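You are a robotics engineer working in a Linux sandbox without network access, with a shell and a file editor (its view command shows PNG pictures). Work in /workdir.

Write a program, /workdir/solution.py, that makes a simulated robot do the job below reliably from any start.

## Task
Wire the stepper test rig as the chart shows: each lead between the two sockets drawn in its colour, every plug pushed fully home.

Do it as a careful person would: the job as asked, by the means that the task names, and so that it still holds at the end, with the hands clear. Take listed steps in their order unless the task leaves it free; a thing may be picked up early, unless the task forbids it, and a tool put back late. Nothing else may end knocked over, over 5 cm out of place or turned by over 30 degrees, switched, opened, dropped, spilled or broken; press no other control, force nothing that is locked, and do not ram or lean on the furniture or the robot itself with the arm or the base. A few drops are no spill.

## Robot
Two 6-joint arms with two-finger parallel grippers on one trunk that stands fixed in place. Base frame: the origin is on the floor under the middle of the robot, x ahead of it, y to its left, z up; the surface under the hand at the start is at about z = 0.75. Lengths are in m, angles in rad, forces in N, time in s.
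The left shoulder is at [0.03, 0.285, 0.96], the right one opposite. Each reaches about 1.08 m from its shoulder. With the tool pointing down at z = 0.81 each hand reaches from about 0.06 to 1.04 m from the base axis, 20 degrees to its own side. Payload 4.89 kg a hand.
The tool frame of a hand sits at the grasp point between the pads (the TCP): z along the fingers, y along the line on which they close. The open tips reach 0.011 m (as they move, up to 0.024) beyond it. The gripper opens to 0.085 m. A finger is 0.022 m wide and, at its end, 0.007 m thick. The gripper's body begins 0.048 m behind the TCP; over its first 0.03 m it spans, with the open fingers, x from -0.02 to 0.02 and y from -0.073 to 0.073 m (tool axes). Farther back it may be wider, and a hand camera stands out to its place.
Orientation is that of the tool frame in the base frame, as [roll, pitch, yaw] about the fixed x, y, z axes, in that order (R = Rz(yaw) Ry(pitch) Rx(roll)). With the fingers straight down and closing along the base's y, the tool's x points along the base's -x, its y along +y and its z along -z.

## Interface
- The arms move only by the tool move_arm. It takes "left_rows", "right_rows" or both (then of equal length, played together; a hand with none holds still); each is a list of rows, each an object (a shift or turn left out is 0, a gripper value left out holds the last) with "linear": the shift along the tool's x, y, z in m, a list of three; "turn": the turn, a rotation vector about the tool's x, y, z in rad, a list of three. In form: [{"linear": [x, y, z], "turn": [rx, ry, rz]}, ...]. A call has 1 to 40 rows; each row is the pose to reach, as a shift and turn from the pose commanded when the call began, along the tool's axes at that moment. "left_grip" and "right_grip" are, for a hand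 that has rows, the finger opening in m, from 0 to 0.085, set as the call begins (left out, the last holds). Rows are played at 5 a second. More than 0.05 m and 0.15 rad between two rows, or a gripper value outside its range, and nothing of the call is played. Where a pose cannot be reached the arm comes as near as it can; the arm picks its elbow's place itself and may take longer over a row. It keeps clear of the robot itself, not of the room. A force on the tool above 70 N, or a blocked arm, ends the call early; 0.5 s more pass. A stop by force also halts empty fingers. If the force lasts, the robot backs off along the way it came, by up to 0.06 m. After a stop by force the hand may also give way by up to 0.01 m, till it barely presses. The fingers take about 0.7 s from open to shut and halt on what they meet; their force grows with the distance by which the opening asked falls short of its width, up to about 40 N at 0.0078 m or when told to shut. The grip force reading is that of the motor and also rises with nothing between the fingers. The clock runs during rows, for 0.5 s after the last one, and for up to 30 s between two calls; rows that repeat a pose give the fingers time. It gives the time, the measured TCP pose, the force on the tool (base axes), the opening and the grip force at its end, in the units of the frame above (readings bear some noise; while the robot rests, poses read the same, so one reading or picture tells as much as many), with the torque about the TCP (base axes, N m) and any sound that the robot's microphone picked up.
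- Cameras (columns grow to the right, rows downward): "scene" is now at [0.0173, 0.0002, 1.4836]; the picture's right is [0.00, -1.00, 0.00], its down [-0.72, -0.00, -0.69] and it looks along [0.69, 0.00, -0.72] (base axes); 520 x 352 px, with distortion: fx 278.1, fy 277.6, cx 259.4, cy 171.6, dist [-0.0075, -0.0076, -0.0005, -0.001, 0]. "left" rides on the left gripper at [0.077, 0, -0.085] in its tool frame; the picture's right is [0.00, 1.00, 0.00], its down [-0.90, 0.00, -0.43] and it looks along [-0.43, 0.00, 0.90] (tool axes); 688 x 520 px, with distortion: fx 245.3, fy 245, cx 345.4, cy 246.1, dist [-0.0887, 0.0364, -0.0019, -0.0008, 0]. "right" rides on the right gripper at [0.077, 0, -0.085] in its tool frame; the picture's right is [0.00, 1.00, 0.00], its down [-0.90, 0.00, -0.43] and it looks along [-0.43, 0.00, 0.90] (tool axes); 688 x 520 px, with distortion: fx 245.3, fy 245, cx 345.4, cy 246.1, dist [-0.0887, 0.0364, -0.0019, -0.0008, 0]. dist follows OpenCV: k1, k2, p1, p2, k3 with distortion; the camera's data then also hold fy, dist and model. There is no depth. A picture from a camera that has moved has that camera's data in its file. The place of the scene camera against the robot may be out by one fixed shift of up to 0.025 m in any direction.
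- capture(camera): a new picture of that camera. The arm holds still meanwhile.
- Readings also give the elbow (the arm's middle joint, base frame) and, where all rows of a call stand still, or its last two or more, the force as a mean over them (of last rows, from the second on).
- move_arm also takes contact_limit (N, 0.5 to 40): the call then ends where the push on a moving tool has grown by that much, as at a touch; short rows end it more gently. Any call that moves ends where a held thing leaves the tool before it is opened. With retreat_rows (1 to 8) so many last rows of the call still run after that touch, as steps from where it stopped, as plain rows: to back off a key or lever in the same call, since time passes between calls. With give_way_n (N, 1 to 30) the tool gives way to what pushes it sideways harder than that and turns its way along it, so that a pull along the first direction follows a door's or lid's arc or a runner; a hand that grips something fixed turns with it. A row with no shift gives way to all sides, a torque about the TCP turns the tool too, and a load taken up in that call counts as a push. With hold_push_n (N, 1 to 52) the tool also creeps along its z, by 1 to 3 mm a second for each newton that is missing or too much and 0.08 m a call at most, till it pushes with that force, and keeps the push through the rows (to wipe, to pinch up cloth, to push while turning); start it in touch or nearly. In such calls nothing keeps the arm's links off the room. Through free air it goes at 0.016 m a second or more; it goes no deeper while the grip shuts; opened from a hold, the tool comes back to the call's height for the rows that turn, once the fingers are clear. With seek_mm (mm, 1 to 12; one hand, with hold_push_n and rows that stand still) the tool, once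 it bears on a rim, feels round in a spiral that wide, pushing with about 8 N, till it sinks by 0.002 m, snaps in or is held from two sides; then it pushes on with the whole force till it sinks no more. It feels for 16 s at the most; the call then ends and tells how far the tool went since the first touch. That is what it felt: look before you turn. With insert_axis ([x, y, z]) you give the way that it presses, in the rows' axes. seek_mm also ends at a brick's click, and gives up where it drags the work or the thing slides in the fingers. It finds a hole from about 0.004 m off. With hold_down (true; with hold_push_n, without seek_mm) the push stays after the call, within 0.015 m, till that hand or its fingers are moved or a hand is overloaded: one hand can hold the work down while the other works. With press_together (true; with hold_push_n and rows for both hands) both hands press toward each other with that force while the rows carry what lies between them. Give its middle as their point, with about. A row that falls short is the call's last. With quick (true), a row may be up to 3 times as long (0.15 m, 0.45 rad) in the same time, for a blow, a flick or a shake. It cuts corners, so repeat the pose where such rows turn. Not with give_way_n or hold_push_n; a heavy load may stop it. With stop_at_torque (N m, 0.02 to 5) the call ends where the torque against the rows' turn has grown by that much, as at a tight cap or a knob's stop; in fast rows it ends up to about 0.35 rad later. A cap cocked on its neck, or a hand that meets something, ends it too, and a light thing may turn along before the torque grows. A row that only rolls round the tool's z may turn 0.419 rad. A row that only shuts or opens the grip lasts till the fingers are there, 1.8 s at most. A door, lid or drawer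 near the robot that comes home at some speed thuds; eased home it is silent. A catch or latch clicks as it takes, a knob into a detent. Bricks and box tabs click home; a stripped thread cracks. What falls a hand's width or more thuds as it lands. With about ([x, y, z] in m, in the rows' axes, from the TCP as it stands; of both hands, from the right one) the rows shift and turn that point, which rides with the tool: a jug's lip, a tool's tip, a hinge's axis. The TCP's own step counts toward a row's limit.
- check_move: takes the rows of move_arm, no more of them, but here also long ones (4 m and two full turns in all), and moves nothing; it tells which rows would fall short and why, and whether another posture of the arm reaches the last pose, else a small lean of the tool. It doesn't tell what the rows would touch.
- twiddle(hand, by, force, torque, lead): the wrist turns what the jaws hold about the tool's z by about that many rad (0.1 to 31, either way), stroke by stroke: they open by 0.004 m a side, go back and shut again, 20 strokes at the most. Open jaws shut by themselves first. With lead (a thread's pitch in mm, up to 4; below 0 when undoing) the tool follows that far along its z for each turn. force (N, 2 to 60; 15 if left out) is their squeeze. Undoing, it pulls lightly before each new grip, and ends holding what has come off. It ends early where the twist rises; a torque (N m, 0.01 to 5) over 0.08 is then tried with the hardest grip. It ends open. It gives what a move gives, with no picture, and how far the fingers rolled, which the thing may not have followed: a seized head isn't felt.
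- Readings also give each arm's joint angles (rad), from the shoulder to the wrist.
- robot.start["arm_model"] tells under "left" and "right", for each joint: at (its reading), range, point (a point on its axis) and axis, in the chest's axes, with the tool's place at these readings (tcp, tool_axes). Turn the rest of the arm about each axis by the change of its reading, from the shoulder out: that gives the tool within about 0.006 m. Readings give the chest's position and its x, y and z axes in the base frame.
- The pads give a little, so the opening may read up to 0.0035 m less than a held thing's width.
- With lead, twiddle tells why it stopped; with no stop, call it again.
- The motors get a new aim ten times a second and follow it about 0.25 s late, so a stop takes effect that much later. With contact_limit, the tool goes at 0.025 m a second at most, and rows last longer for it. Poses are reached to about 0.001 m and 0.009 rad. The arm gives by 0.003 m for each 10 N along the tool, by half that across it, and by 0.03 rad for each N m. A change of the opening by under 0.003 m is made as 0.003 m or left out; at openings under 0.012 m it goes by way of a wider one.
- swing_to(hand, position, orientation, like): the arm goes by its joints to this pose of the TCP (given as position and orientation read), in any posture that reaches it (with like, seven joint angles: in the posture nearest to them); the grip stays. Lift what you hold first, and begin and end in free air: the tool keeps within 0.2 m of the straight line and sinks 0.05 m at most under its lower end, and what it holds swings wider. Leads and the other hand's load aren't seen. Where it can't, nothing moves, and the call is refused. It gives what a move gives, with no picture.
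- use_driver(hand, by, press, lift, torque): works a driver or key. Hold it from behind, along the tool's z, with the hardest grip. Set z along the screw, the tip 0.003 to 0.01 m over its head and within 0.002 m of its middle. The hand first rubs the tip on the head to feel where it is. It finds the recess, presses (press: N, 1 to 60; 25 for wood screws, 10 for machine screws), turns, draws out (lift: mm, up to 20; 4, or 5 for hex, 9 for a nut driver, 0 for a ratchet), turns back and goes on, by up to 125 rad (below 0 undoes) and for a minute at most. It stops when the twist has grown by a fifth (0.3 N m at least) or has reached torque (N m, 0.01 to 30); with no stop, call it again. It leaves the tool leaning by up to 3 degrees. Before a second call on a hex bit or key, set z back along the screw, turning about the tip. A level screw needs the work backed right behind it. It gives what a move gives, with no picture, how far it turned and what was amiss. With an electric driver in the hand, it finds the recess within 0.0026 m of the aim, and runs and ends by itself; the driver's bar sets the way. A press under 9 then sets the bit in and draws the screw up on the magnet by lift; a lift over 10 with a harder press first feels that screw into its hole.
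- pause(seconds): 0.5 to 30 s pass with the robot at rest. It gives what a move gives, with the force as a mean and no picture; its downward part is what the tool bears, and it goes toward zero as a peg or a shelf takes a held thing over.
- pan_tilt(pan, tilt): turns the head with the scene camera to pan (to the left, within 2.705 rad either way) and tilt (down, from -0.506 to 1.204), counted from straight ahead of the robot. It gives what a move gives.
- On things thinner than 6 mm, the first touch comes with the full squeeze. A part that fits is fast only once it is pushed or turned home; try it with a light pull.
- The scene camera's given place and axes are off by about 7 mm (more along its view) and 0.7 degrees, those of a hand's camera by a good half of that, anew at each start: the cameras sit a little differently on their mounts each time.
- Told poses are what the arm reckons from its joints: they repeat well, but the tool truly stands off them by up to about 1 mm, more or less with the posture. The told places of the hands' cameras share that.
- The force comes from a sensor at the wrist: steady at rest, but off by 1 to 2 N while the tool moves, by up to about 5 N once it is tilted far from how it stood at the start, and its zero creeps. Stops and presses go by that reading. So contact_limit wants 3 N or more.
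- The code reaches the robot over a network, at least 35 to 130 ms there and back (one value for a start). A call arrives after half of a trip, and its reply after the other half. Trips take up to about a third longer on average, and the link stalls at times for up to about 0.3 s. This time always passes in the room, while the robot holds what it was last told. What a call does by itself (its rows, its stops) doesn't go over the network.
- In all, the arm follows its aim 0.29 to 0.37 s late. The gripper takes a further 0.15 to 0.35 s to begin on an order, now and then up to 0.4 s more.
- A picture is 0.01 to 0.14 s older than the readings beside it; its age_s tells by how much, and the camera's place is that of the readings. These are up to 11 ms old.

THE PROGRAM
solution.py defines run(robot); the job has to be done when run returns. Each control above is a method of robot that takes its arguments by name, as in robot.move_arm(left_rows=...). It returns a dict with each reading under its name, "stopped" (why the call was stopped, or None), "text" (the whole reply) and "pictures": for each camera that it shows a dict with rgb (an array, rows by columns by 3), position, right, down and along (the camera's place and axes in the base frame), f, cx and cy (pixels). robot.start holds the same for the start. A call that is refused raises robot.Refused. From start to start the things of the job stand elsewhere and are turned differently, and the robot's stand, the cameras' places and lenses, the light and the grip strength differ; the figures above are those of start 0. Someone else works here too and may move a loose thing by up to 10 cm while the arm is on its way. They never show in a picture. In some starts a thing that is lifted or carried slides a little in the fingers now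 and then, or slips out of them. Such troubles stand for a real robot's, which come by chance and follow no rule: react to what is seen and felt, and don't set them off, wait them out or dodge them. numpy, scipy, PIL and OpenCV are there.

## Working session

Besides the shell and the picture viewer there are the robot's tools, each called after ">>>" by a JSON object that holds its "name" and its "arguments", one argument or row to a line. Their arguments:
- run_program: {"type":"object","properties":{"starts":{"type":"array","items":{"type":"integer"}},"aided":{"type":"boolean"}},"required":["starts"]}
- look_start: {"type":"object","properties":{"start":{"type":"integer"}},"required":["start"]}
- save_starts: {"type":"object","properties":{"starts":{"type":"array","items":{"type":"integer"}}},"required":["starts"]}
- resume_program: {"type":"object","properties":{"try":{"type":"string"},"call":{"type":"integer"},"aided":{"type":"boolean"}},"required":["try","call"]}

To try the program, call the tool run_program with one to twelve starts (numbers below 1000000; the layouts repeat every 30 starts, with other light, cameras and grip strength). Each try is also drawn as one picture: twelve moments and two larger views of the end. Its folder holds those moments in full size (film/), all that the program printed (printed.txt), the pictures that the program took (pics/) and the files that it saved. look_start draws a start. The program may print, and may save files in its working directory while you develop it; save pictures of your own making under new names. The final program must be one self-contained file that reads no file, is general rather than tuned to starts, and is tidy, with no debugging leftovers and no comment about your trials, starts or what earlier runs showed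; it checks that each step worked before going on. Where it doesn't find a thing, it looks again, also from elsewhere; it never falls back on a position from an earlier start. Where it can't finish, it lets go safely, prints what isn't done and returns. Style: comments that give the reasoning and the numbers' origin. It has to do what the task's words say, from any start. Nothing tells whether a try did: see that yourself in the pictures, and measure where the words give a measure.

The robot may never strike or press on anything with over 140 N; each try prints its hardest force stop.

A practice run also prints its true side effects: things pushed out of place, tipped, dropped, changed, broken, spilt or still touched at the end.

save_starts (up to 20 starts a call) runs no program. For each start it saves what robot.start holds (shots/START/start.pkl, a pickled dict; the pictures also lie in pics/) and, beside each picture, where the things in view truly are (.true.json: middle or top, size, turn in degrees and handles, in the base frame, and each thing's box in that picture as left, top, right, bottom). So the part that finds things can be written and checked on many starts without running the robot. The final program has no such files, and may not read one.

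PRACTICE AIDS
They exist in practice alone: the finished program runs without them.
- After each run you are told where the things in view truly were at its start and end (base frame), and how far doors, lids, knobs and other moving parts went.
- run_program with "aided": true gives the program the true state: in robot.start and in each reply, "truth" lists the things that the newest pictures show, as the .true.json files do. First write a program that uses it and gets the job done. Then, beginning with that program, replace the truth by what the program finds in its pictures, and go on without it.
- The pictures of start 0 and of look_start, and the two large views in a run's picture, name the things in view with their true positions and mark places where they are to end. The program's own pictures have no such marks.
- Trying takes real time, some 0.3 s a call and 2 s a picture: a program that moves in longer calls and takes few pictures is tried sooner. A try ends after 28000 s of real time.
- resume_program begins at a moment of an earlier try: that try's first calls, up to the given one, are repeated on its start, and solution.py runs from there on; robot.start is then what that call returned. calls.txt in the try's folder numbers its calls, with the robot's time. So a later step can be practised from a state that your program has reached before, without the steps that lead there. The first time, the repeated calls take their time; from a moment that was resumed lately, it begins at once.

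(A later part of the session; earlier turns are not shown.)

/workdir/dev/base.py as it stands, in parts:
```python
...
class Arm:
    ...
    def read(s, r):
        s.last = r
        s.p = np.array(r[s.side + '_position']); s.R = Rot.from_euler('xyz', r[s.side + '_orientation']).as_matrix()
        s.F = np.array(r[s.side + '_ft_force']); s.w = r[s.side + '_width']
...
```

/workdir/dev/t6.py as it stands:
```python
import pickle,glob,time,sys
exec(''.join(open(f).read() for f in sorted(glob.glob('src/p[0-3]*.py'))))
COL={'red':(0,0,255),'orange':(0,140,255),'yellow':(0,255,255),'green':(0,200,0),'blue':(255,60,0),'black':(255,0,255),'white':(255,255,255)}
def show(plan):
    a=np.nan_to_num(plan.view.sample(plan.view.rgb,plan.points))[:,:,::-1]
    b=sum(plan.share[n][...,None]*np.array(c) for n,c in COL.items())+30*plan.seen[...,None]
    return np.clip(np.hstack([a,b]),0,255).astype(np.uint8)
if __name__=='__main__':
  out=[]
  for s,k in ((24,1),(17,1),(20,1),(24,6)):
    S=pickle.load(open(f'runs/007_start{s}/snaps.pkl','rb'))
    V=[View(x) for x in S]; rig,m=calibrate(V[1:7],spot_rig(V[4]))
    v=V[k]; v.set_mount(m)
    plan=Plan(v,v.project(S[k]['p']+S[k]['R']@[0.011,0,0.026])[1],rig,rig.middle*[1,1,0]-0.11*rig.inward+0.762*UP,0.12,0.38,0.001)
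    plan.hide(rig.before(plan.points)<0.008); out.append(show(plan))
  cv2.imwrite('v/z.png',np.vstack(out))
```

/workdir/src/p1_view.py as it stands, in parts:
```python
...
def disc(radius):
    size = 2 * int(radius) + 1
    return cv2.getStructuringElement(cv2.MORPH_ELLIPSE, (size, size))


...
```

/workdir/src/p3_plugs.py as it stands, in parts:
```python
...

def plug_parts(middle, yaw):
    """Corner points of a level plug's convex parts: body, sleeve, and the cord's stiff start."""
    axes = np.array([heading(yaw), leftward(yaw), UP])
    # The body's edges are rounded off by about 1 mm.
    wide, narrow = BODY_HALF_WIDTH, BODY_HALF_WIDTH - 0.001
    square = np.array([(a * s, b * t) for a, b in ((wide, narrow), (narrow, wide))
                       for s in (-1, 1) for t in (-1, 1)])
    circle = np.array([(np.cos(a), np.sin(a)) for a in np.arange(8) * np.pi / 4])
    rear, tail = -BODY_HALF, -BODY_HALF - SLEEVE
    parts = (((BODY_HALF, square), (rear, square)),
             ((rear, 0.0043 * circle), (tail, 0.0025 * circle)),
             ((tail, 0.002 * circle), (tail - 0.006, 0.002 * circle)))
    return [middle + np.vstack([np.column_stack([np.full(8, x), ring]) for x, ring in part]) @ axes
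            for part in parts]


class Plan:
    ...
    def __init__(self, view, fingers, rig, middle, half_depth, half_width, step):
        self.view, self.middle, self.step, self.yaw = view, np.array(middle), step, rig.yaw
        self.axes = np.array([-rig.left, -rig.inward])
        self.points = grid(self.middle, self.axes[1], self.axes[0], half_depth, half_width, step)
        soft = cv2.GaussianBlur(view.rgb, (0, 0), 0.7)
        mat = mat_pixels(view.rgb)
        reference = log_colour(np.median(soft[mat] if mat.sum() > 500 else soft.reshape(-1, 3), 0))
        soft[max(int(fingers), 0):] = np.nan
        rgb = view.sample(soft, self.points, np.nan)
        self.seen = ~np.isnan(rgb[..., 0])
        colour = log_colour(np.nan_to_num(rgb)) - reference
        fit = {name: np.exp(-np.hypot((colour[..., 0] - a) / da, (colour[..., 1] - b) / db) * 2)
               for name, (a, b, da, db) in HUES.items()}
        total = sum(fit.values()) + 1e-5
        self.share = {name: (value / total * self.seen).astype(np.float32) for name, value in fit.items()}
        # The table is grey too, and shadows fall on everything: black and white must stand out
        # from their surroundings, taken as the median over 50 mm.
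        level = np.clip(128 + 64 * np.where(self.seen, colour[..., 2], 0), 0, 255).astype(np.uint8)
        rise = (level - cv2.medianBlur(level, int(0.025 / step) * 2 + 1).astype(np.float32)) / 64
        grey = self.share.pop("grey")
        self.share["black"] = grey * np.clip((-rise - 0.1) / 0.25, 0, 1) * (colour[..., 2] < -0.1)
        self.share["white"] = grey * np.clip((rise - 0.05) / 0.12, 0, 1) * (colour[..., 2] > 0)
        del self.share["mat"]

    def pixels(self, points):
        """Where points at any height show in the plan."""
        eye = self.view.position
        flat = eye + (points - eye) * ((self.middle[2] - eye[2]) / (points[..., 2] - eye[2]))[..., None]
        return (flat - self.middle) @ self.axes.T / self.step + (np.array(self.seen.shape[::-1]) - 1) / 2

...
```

View /workdir/v/z.png

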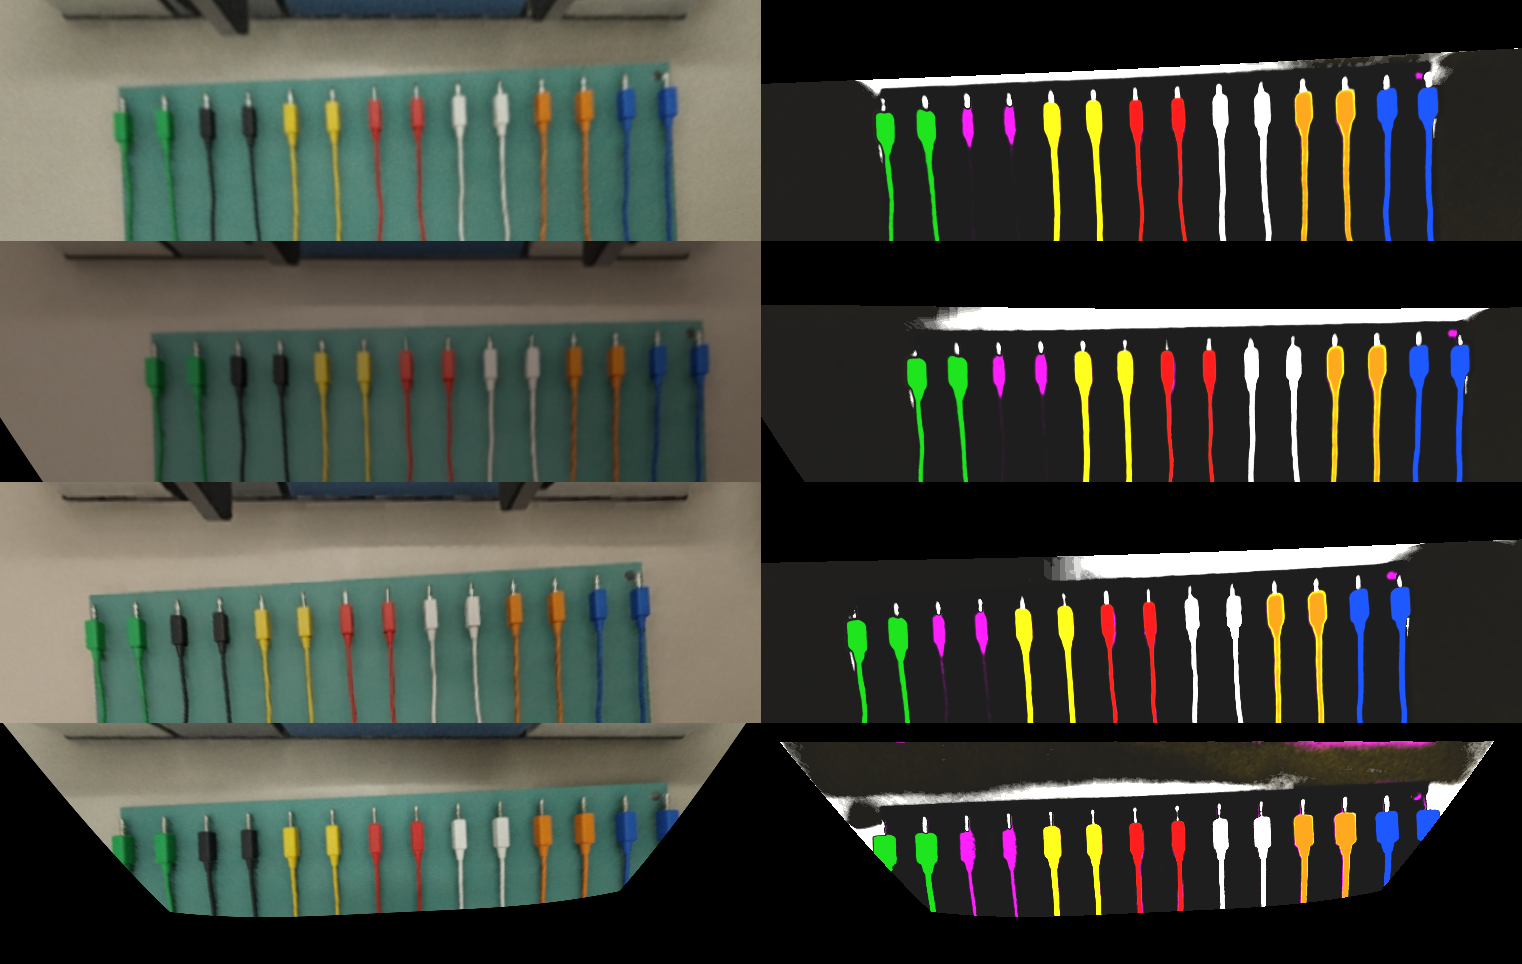

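View /workdir/v/a.png

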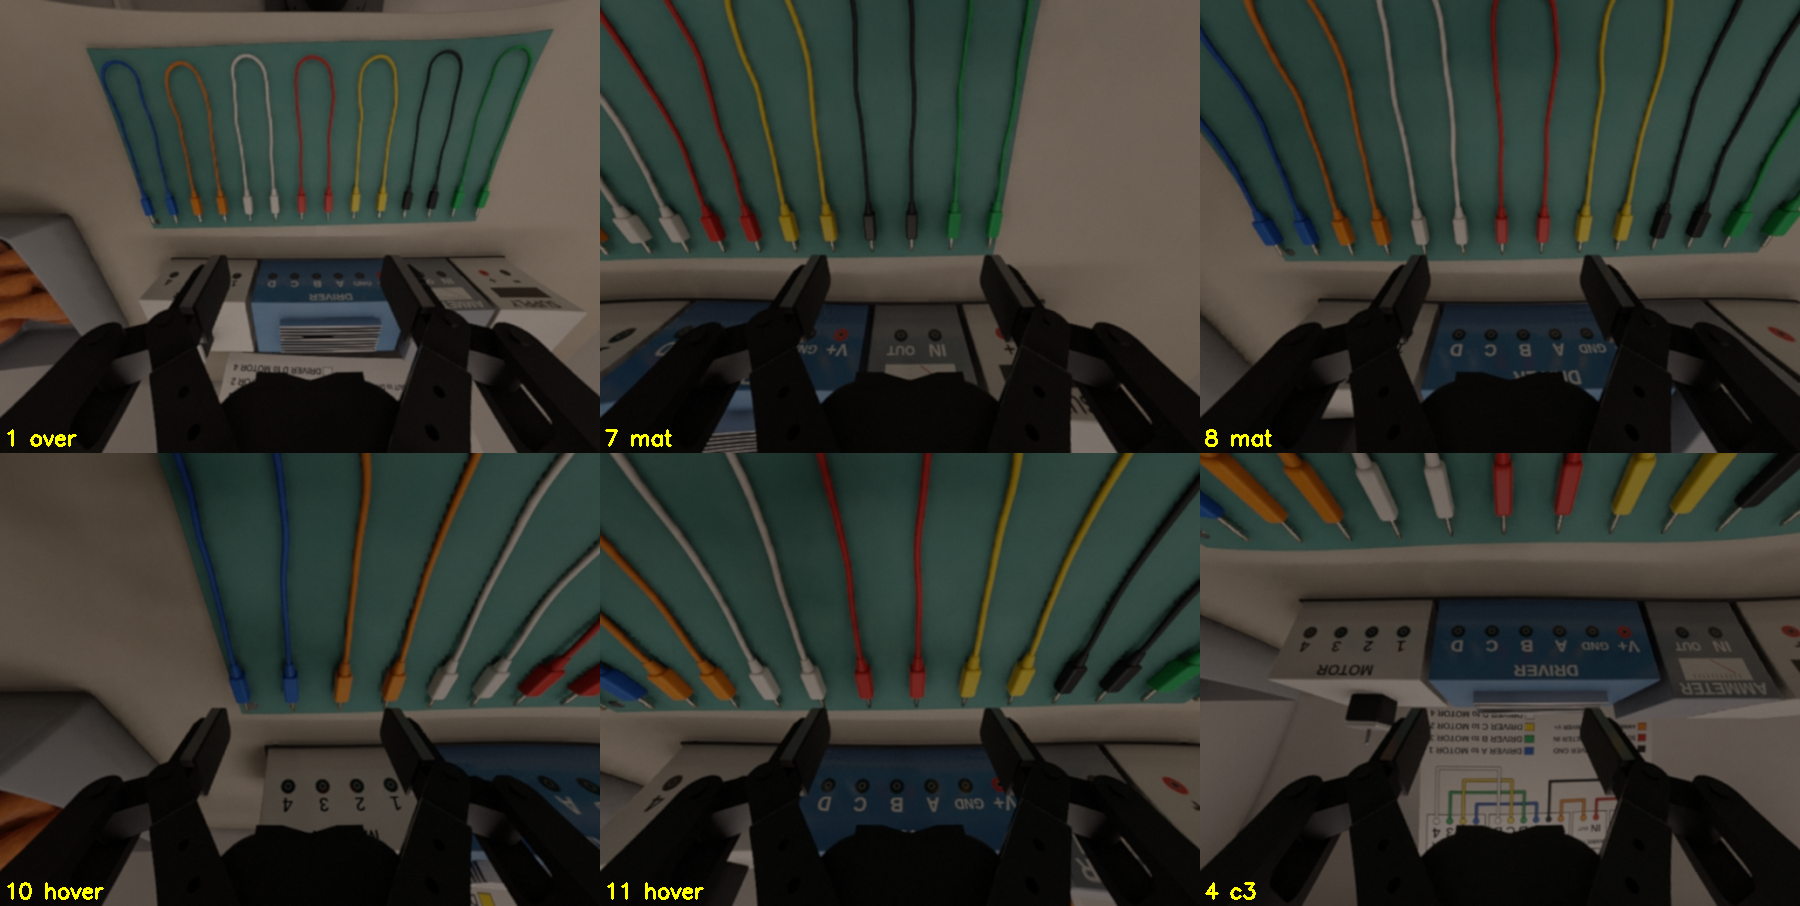

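```bash
cd /workdir && python3 -c "
import pickle
for r in ('004','005','006'):
    S=pickle.load(open(f'runs/{r}_start0/snaps.pkl','rb'))
    print(r,[(i,s['tag'],s['cam'][0],round(s.get('w',0),3)) for i,s in enumerate(S)])
"; cut -c1-220 runs/005_start0/calls.txt | head -40
```

```text
004 [(0, 'at', 'r', 0.028), (1, 'held', 'r', 0.012), (2, 'lift', 'r', 0.012), (3, 'lift', 'l', 0.085), (4, 'near', 'r', 0.012), (5, 'near', 'l', 0.085), (6, 'near', 's', 0.085), (7, 'touch', 'r', 0.012), (8, 'in', 'r', 0.012), (9, 'in', 'l', 0.085), (10, 'away', 'r', 0.026), (11, 'over', 'r', 0.085)]
005 [(0, 'hook', 'r', 0.014), (1, 'plugback', 'r', 0.026), (2, 'plugback', 'r', 0.026), (3, 'push', 'r', 0.012)]
006 [(0, 'push', 'r', 0.012), (1, 'push', 'r', 0.012), (2, 'drag', 'r', 0.012), (3, 'drag', 'r', 0.025)]
1 2.7 s move_arm
2 5.2 s move_arm
3 7.5 s move_arm
4 8.4 s move_arm
5 11.5 s move_arm
6 14.5 s move_arm
7 14.6 s capture
8 17.7 s move_arm
9 19.1 s move_arm
10 22.4 s move_arm
11 23.7 s move_arm
12 25.9 s move_arm
13 26.0 s capture
14 29.0 s move_arm
15 30.5 s move_arm
16 33.8 s move_arm
17 35.2 s move_arm
18 37.3 s move_arm
19 37.4 s capture
20 42.2 s move_arm
21 43.7 s move_arm
22 46.4 s move_arm
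23 47.6 s move_arm
24 48.7 s move_arm
25 49.9 s move_arm
26 51.0 s move_arm
27 52.1 s move_arm
28 53.3 s move_arm
29 54.4 s move_arm
30 55.6 s move_arm
31 56.7 s move_arm
32 56.8 s capture
```

```bash
cd /workdir && python3 -c "
import pickle,cv2,numpy as np
A=pickle.load(open('runs/004_start0/snaps.pkl','rb'));B=pickle.load(open('runs/005_start0/snaps.pkl','rb'));C=pickle.load(open('runs/006_start0/snaps.pkl','rb'))
ims=[A[1],A[4],A[7],A[10],C[1],B[3]]
o=[cv2.resize(np.ascontiguousarray(s['rgb'][90:400,220:470,::-1]),None,fx=2,fy=2,interpolation=cv2.INTER_CUBIC) for s in ims]
cv2.imwrite('v/a.png',np.vstack([np.hstack(o[:3]),np.hstack(o[3:])]))
"
```

```text
(no output)
```

View /workdir/v/a.png

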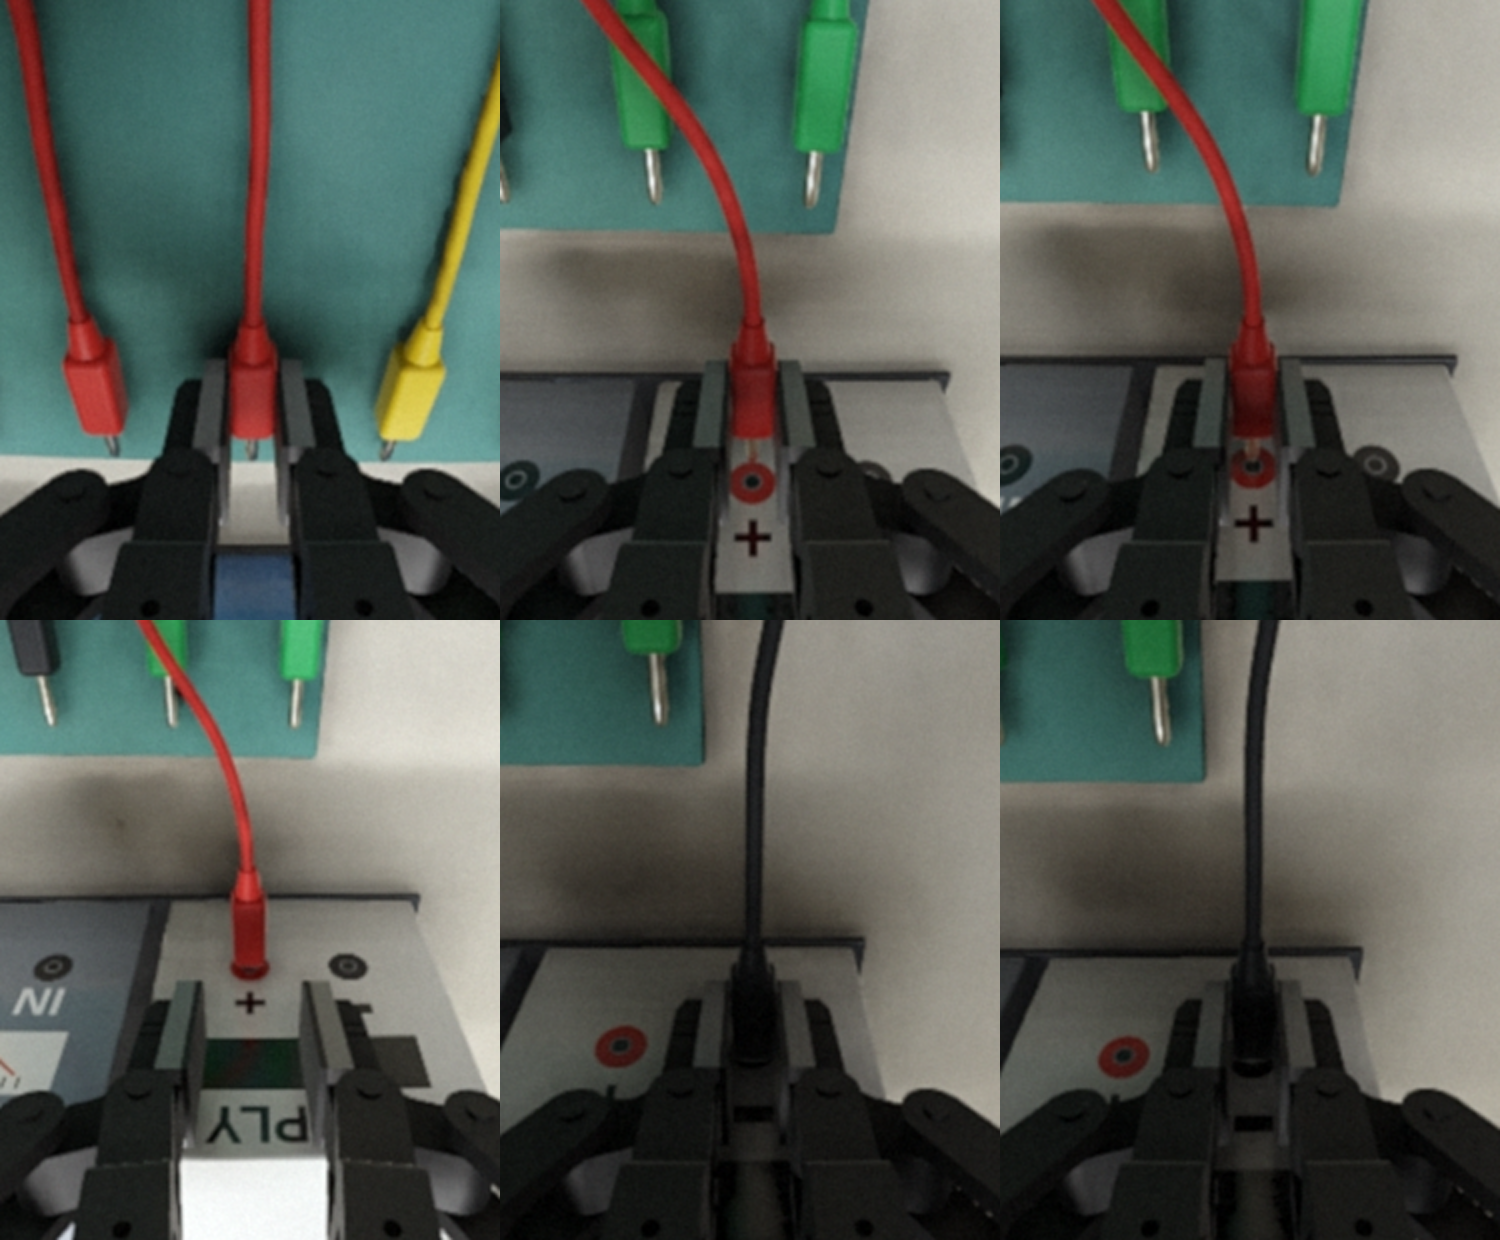

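```bash
cd /workdir && python3 - <<'EOF'
s=open('src/p3_plugs.py').read()
a=s.index('        # The table is grey too'); b=s.index('    def pixels(self')
s=s[:a]+'''        # The table is grey too, and shadows fall on everything. So black must be darker than the
        # mat, and both black and white must stand out as something narrower than 24 mm.
        grey, teal = self.share.pop("grey"), self.share.pop("mat")
        level, wide = colour[..., 2].astype(np.float32), disc(0.012 / step)
        rise = level - cv2.morphologyEx(np.where(self.seen, level, np.float32(9)), cv2.MORPH_OPEN, wide)
        fall = cv2.morphologyEx(np.where(self.seen, level, np.float32(-9)), cv2.MORPH_CLOSE, wide) - level
        self.share["white"] = grey * ramp(rise, 0.08, 0.2) * ramp(level, -0.2, 0.0)
        self.share["black"] = np.maximum(grey * ramp(fall, 0.05, 0.2) * ramp(level, 0.05, -0.1),
                                         teal * ramp(fall, 0.15, 0.4) * ramp(level, -0.1, -0.35))

'''+s[b:]
s=s.replace('''def plug_parts(''','''def ramp(values, zero, one):
    return np.clip((values - zero) / (one - zero), 0, 1)


def plug_parts(''')
open('src/p3_plugs.py','w').write(s)
EOF
python3 dev/t6.py && python3 dev/t5.py
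```

```text
24 mat (array([252.71, 561.25]), array([-82.66,  -0.93]))
   1 14 [-0.53 -1.64 -0.44] [  1.2    2.34 180.29] gre0.88 gre0.83 bla0.78 bla0.77 yel0.83 yel0.81 red0.88 red0.88 whi0.80 whi0.78 ora0.81 ora0.81 blu0.89 blu0.89 4.3
   6 14 [ 1.43 -1.81 -0.  ] [  0.58   8.51 140.51] 0.58 3.9
   8 14 [-15.14  -1.66   0.48] [  3.94   3.82 173.96] 0.50 4.0
20 mat (array([252.55, 561.28]), array([-83.08,  -0.97]))
   1 14 [-0.61  0.7  -0.04] [0.87 0.75 1.31] gre0.91 gre0.87 bla0.81 bla0.79 yel0.86 yel0.85 red0.88 red0.87 whi0.86 whi0.85 ora0.77 ora0.76 blu0.90 blu0.90 3.8
   6 14 [ 0.32  1.35 -0.19] [  2.32   8.6  132.57] 0.46 3.8
   8 14 [-3.01  1.1  -0.04] [3.08 0.83 1.28] 0.75 3.9
13 mat (array([254.11, 562.66]), array([-83.13,  -0.63]))
   1 14 [-0.64 -1.26  0.02] [0.79 1.19 1.16] gre0.90 gre0.87 bla0.81 bla0.78 yel0.83 yel0.82 red0.90 red0.90 whi0.86 whi0.86 ora0.84 ora0.83 blu0.91 blu0.90 4.0
   6 14 [ 0.32 -1.22 -0.05] [  3.22   9.01 130.64] 0.46 3.9
   8 14 [-1.43 -0.87  0.06] [1.43 1.39 0.62] 0.82 4.2
8 mat (array([253.14, 560.09]), array([-81.34,  -0.68]))
   1 14 [ 0.6  -1.33 -0.12] [1.28 1.72 1.91] gre0.91 gre0.86 bla0.81 bla0.77 yel0.87 yel0.86 red0.86 red0.86 whi0.85 whi0.85 ora0.67 ora0.66 blu0.91 blu0.89 3.5
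   6 13 [ 1.68 -1.14 -0.21] [ 2.63  2.74 17.74] 0.62 3.9
   8 14 [-4.87 -1.11  0.12] [5.79 1.71 2.61] 0.68 4.0
17 mat (array([250.82, 558.89]), array([-83.17,  -3.56]))
   1 14 [-0.58 -1.44  0.04] [1.41 1.66 2.23] gre0.89 gre0.84 bla0.79 bla0.77 yel0.84 yel0.84 red0.88 red0.87 whi0.82 whi0.79 ora0.79 ora0.77 blu0.89 blu0.87 4.1
   6 13 [ 0.51 -1.04 -0.11] [0.64 2.08 1.96] 0.79 3.8
   8 14 [-9.72 -1.38  0.04] [9.49 1.85 3.58] 0.66 4.1
2 mat (array([251.83, 560.28]), array([-85.13,   0.13]))
   1 14 [-2.85 -0.57 -0.4 ] [1.24 1.42 1.56] gre0.89 gre0.84 bla0.79 bla0.79 yel0.84 yel0.83 red0.87 red0.87 whi0.84 whi0.83 ora0.76 ora0.75 blu0.91 blu0.90 3.4
   6 13 [-1.39 -0.23 -0.36] [0.46 1.26 1.45] 0.76 3.4
   8 14 [-12.72  -0.37   0.21] [  6.03   5.74 175.23] 0.58 3.8
```

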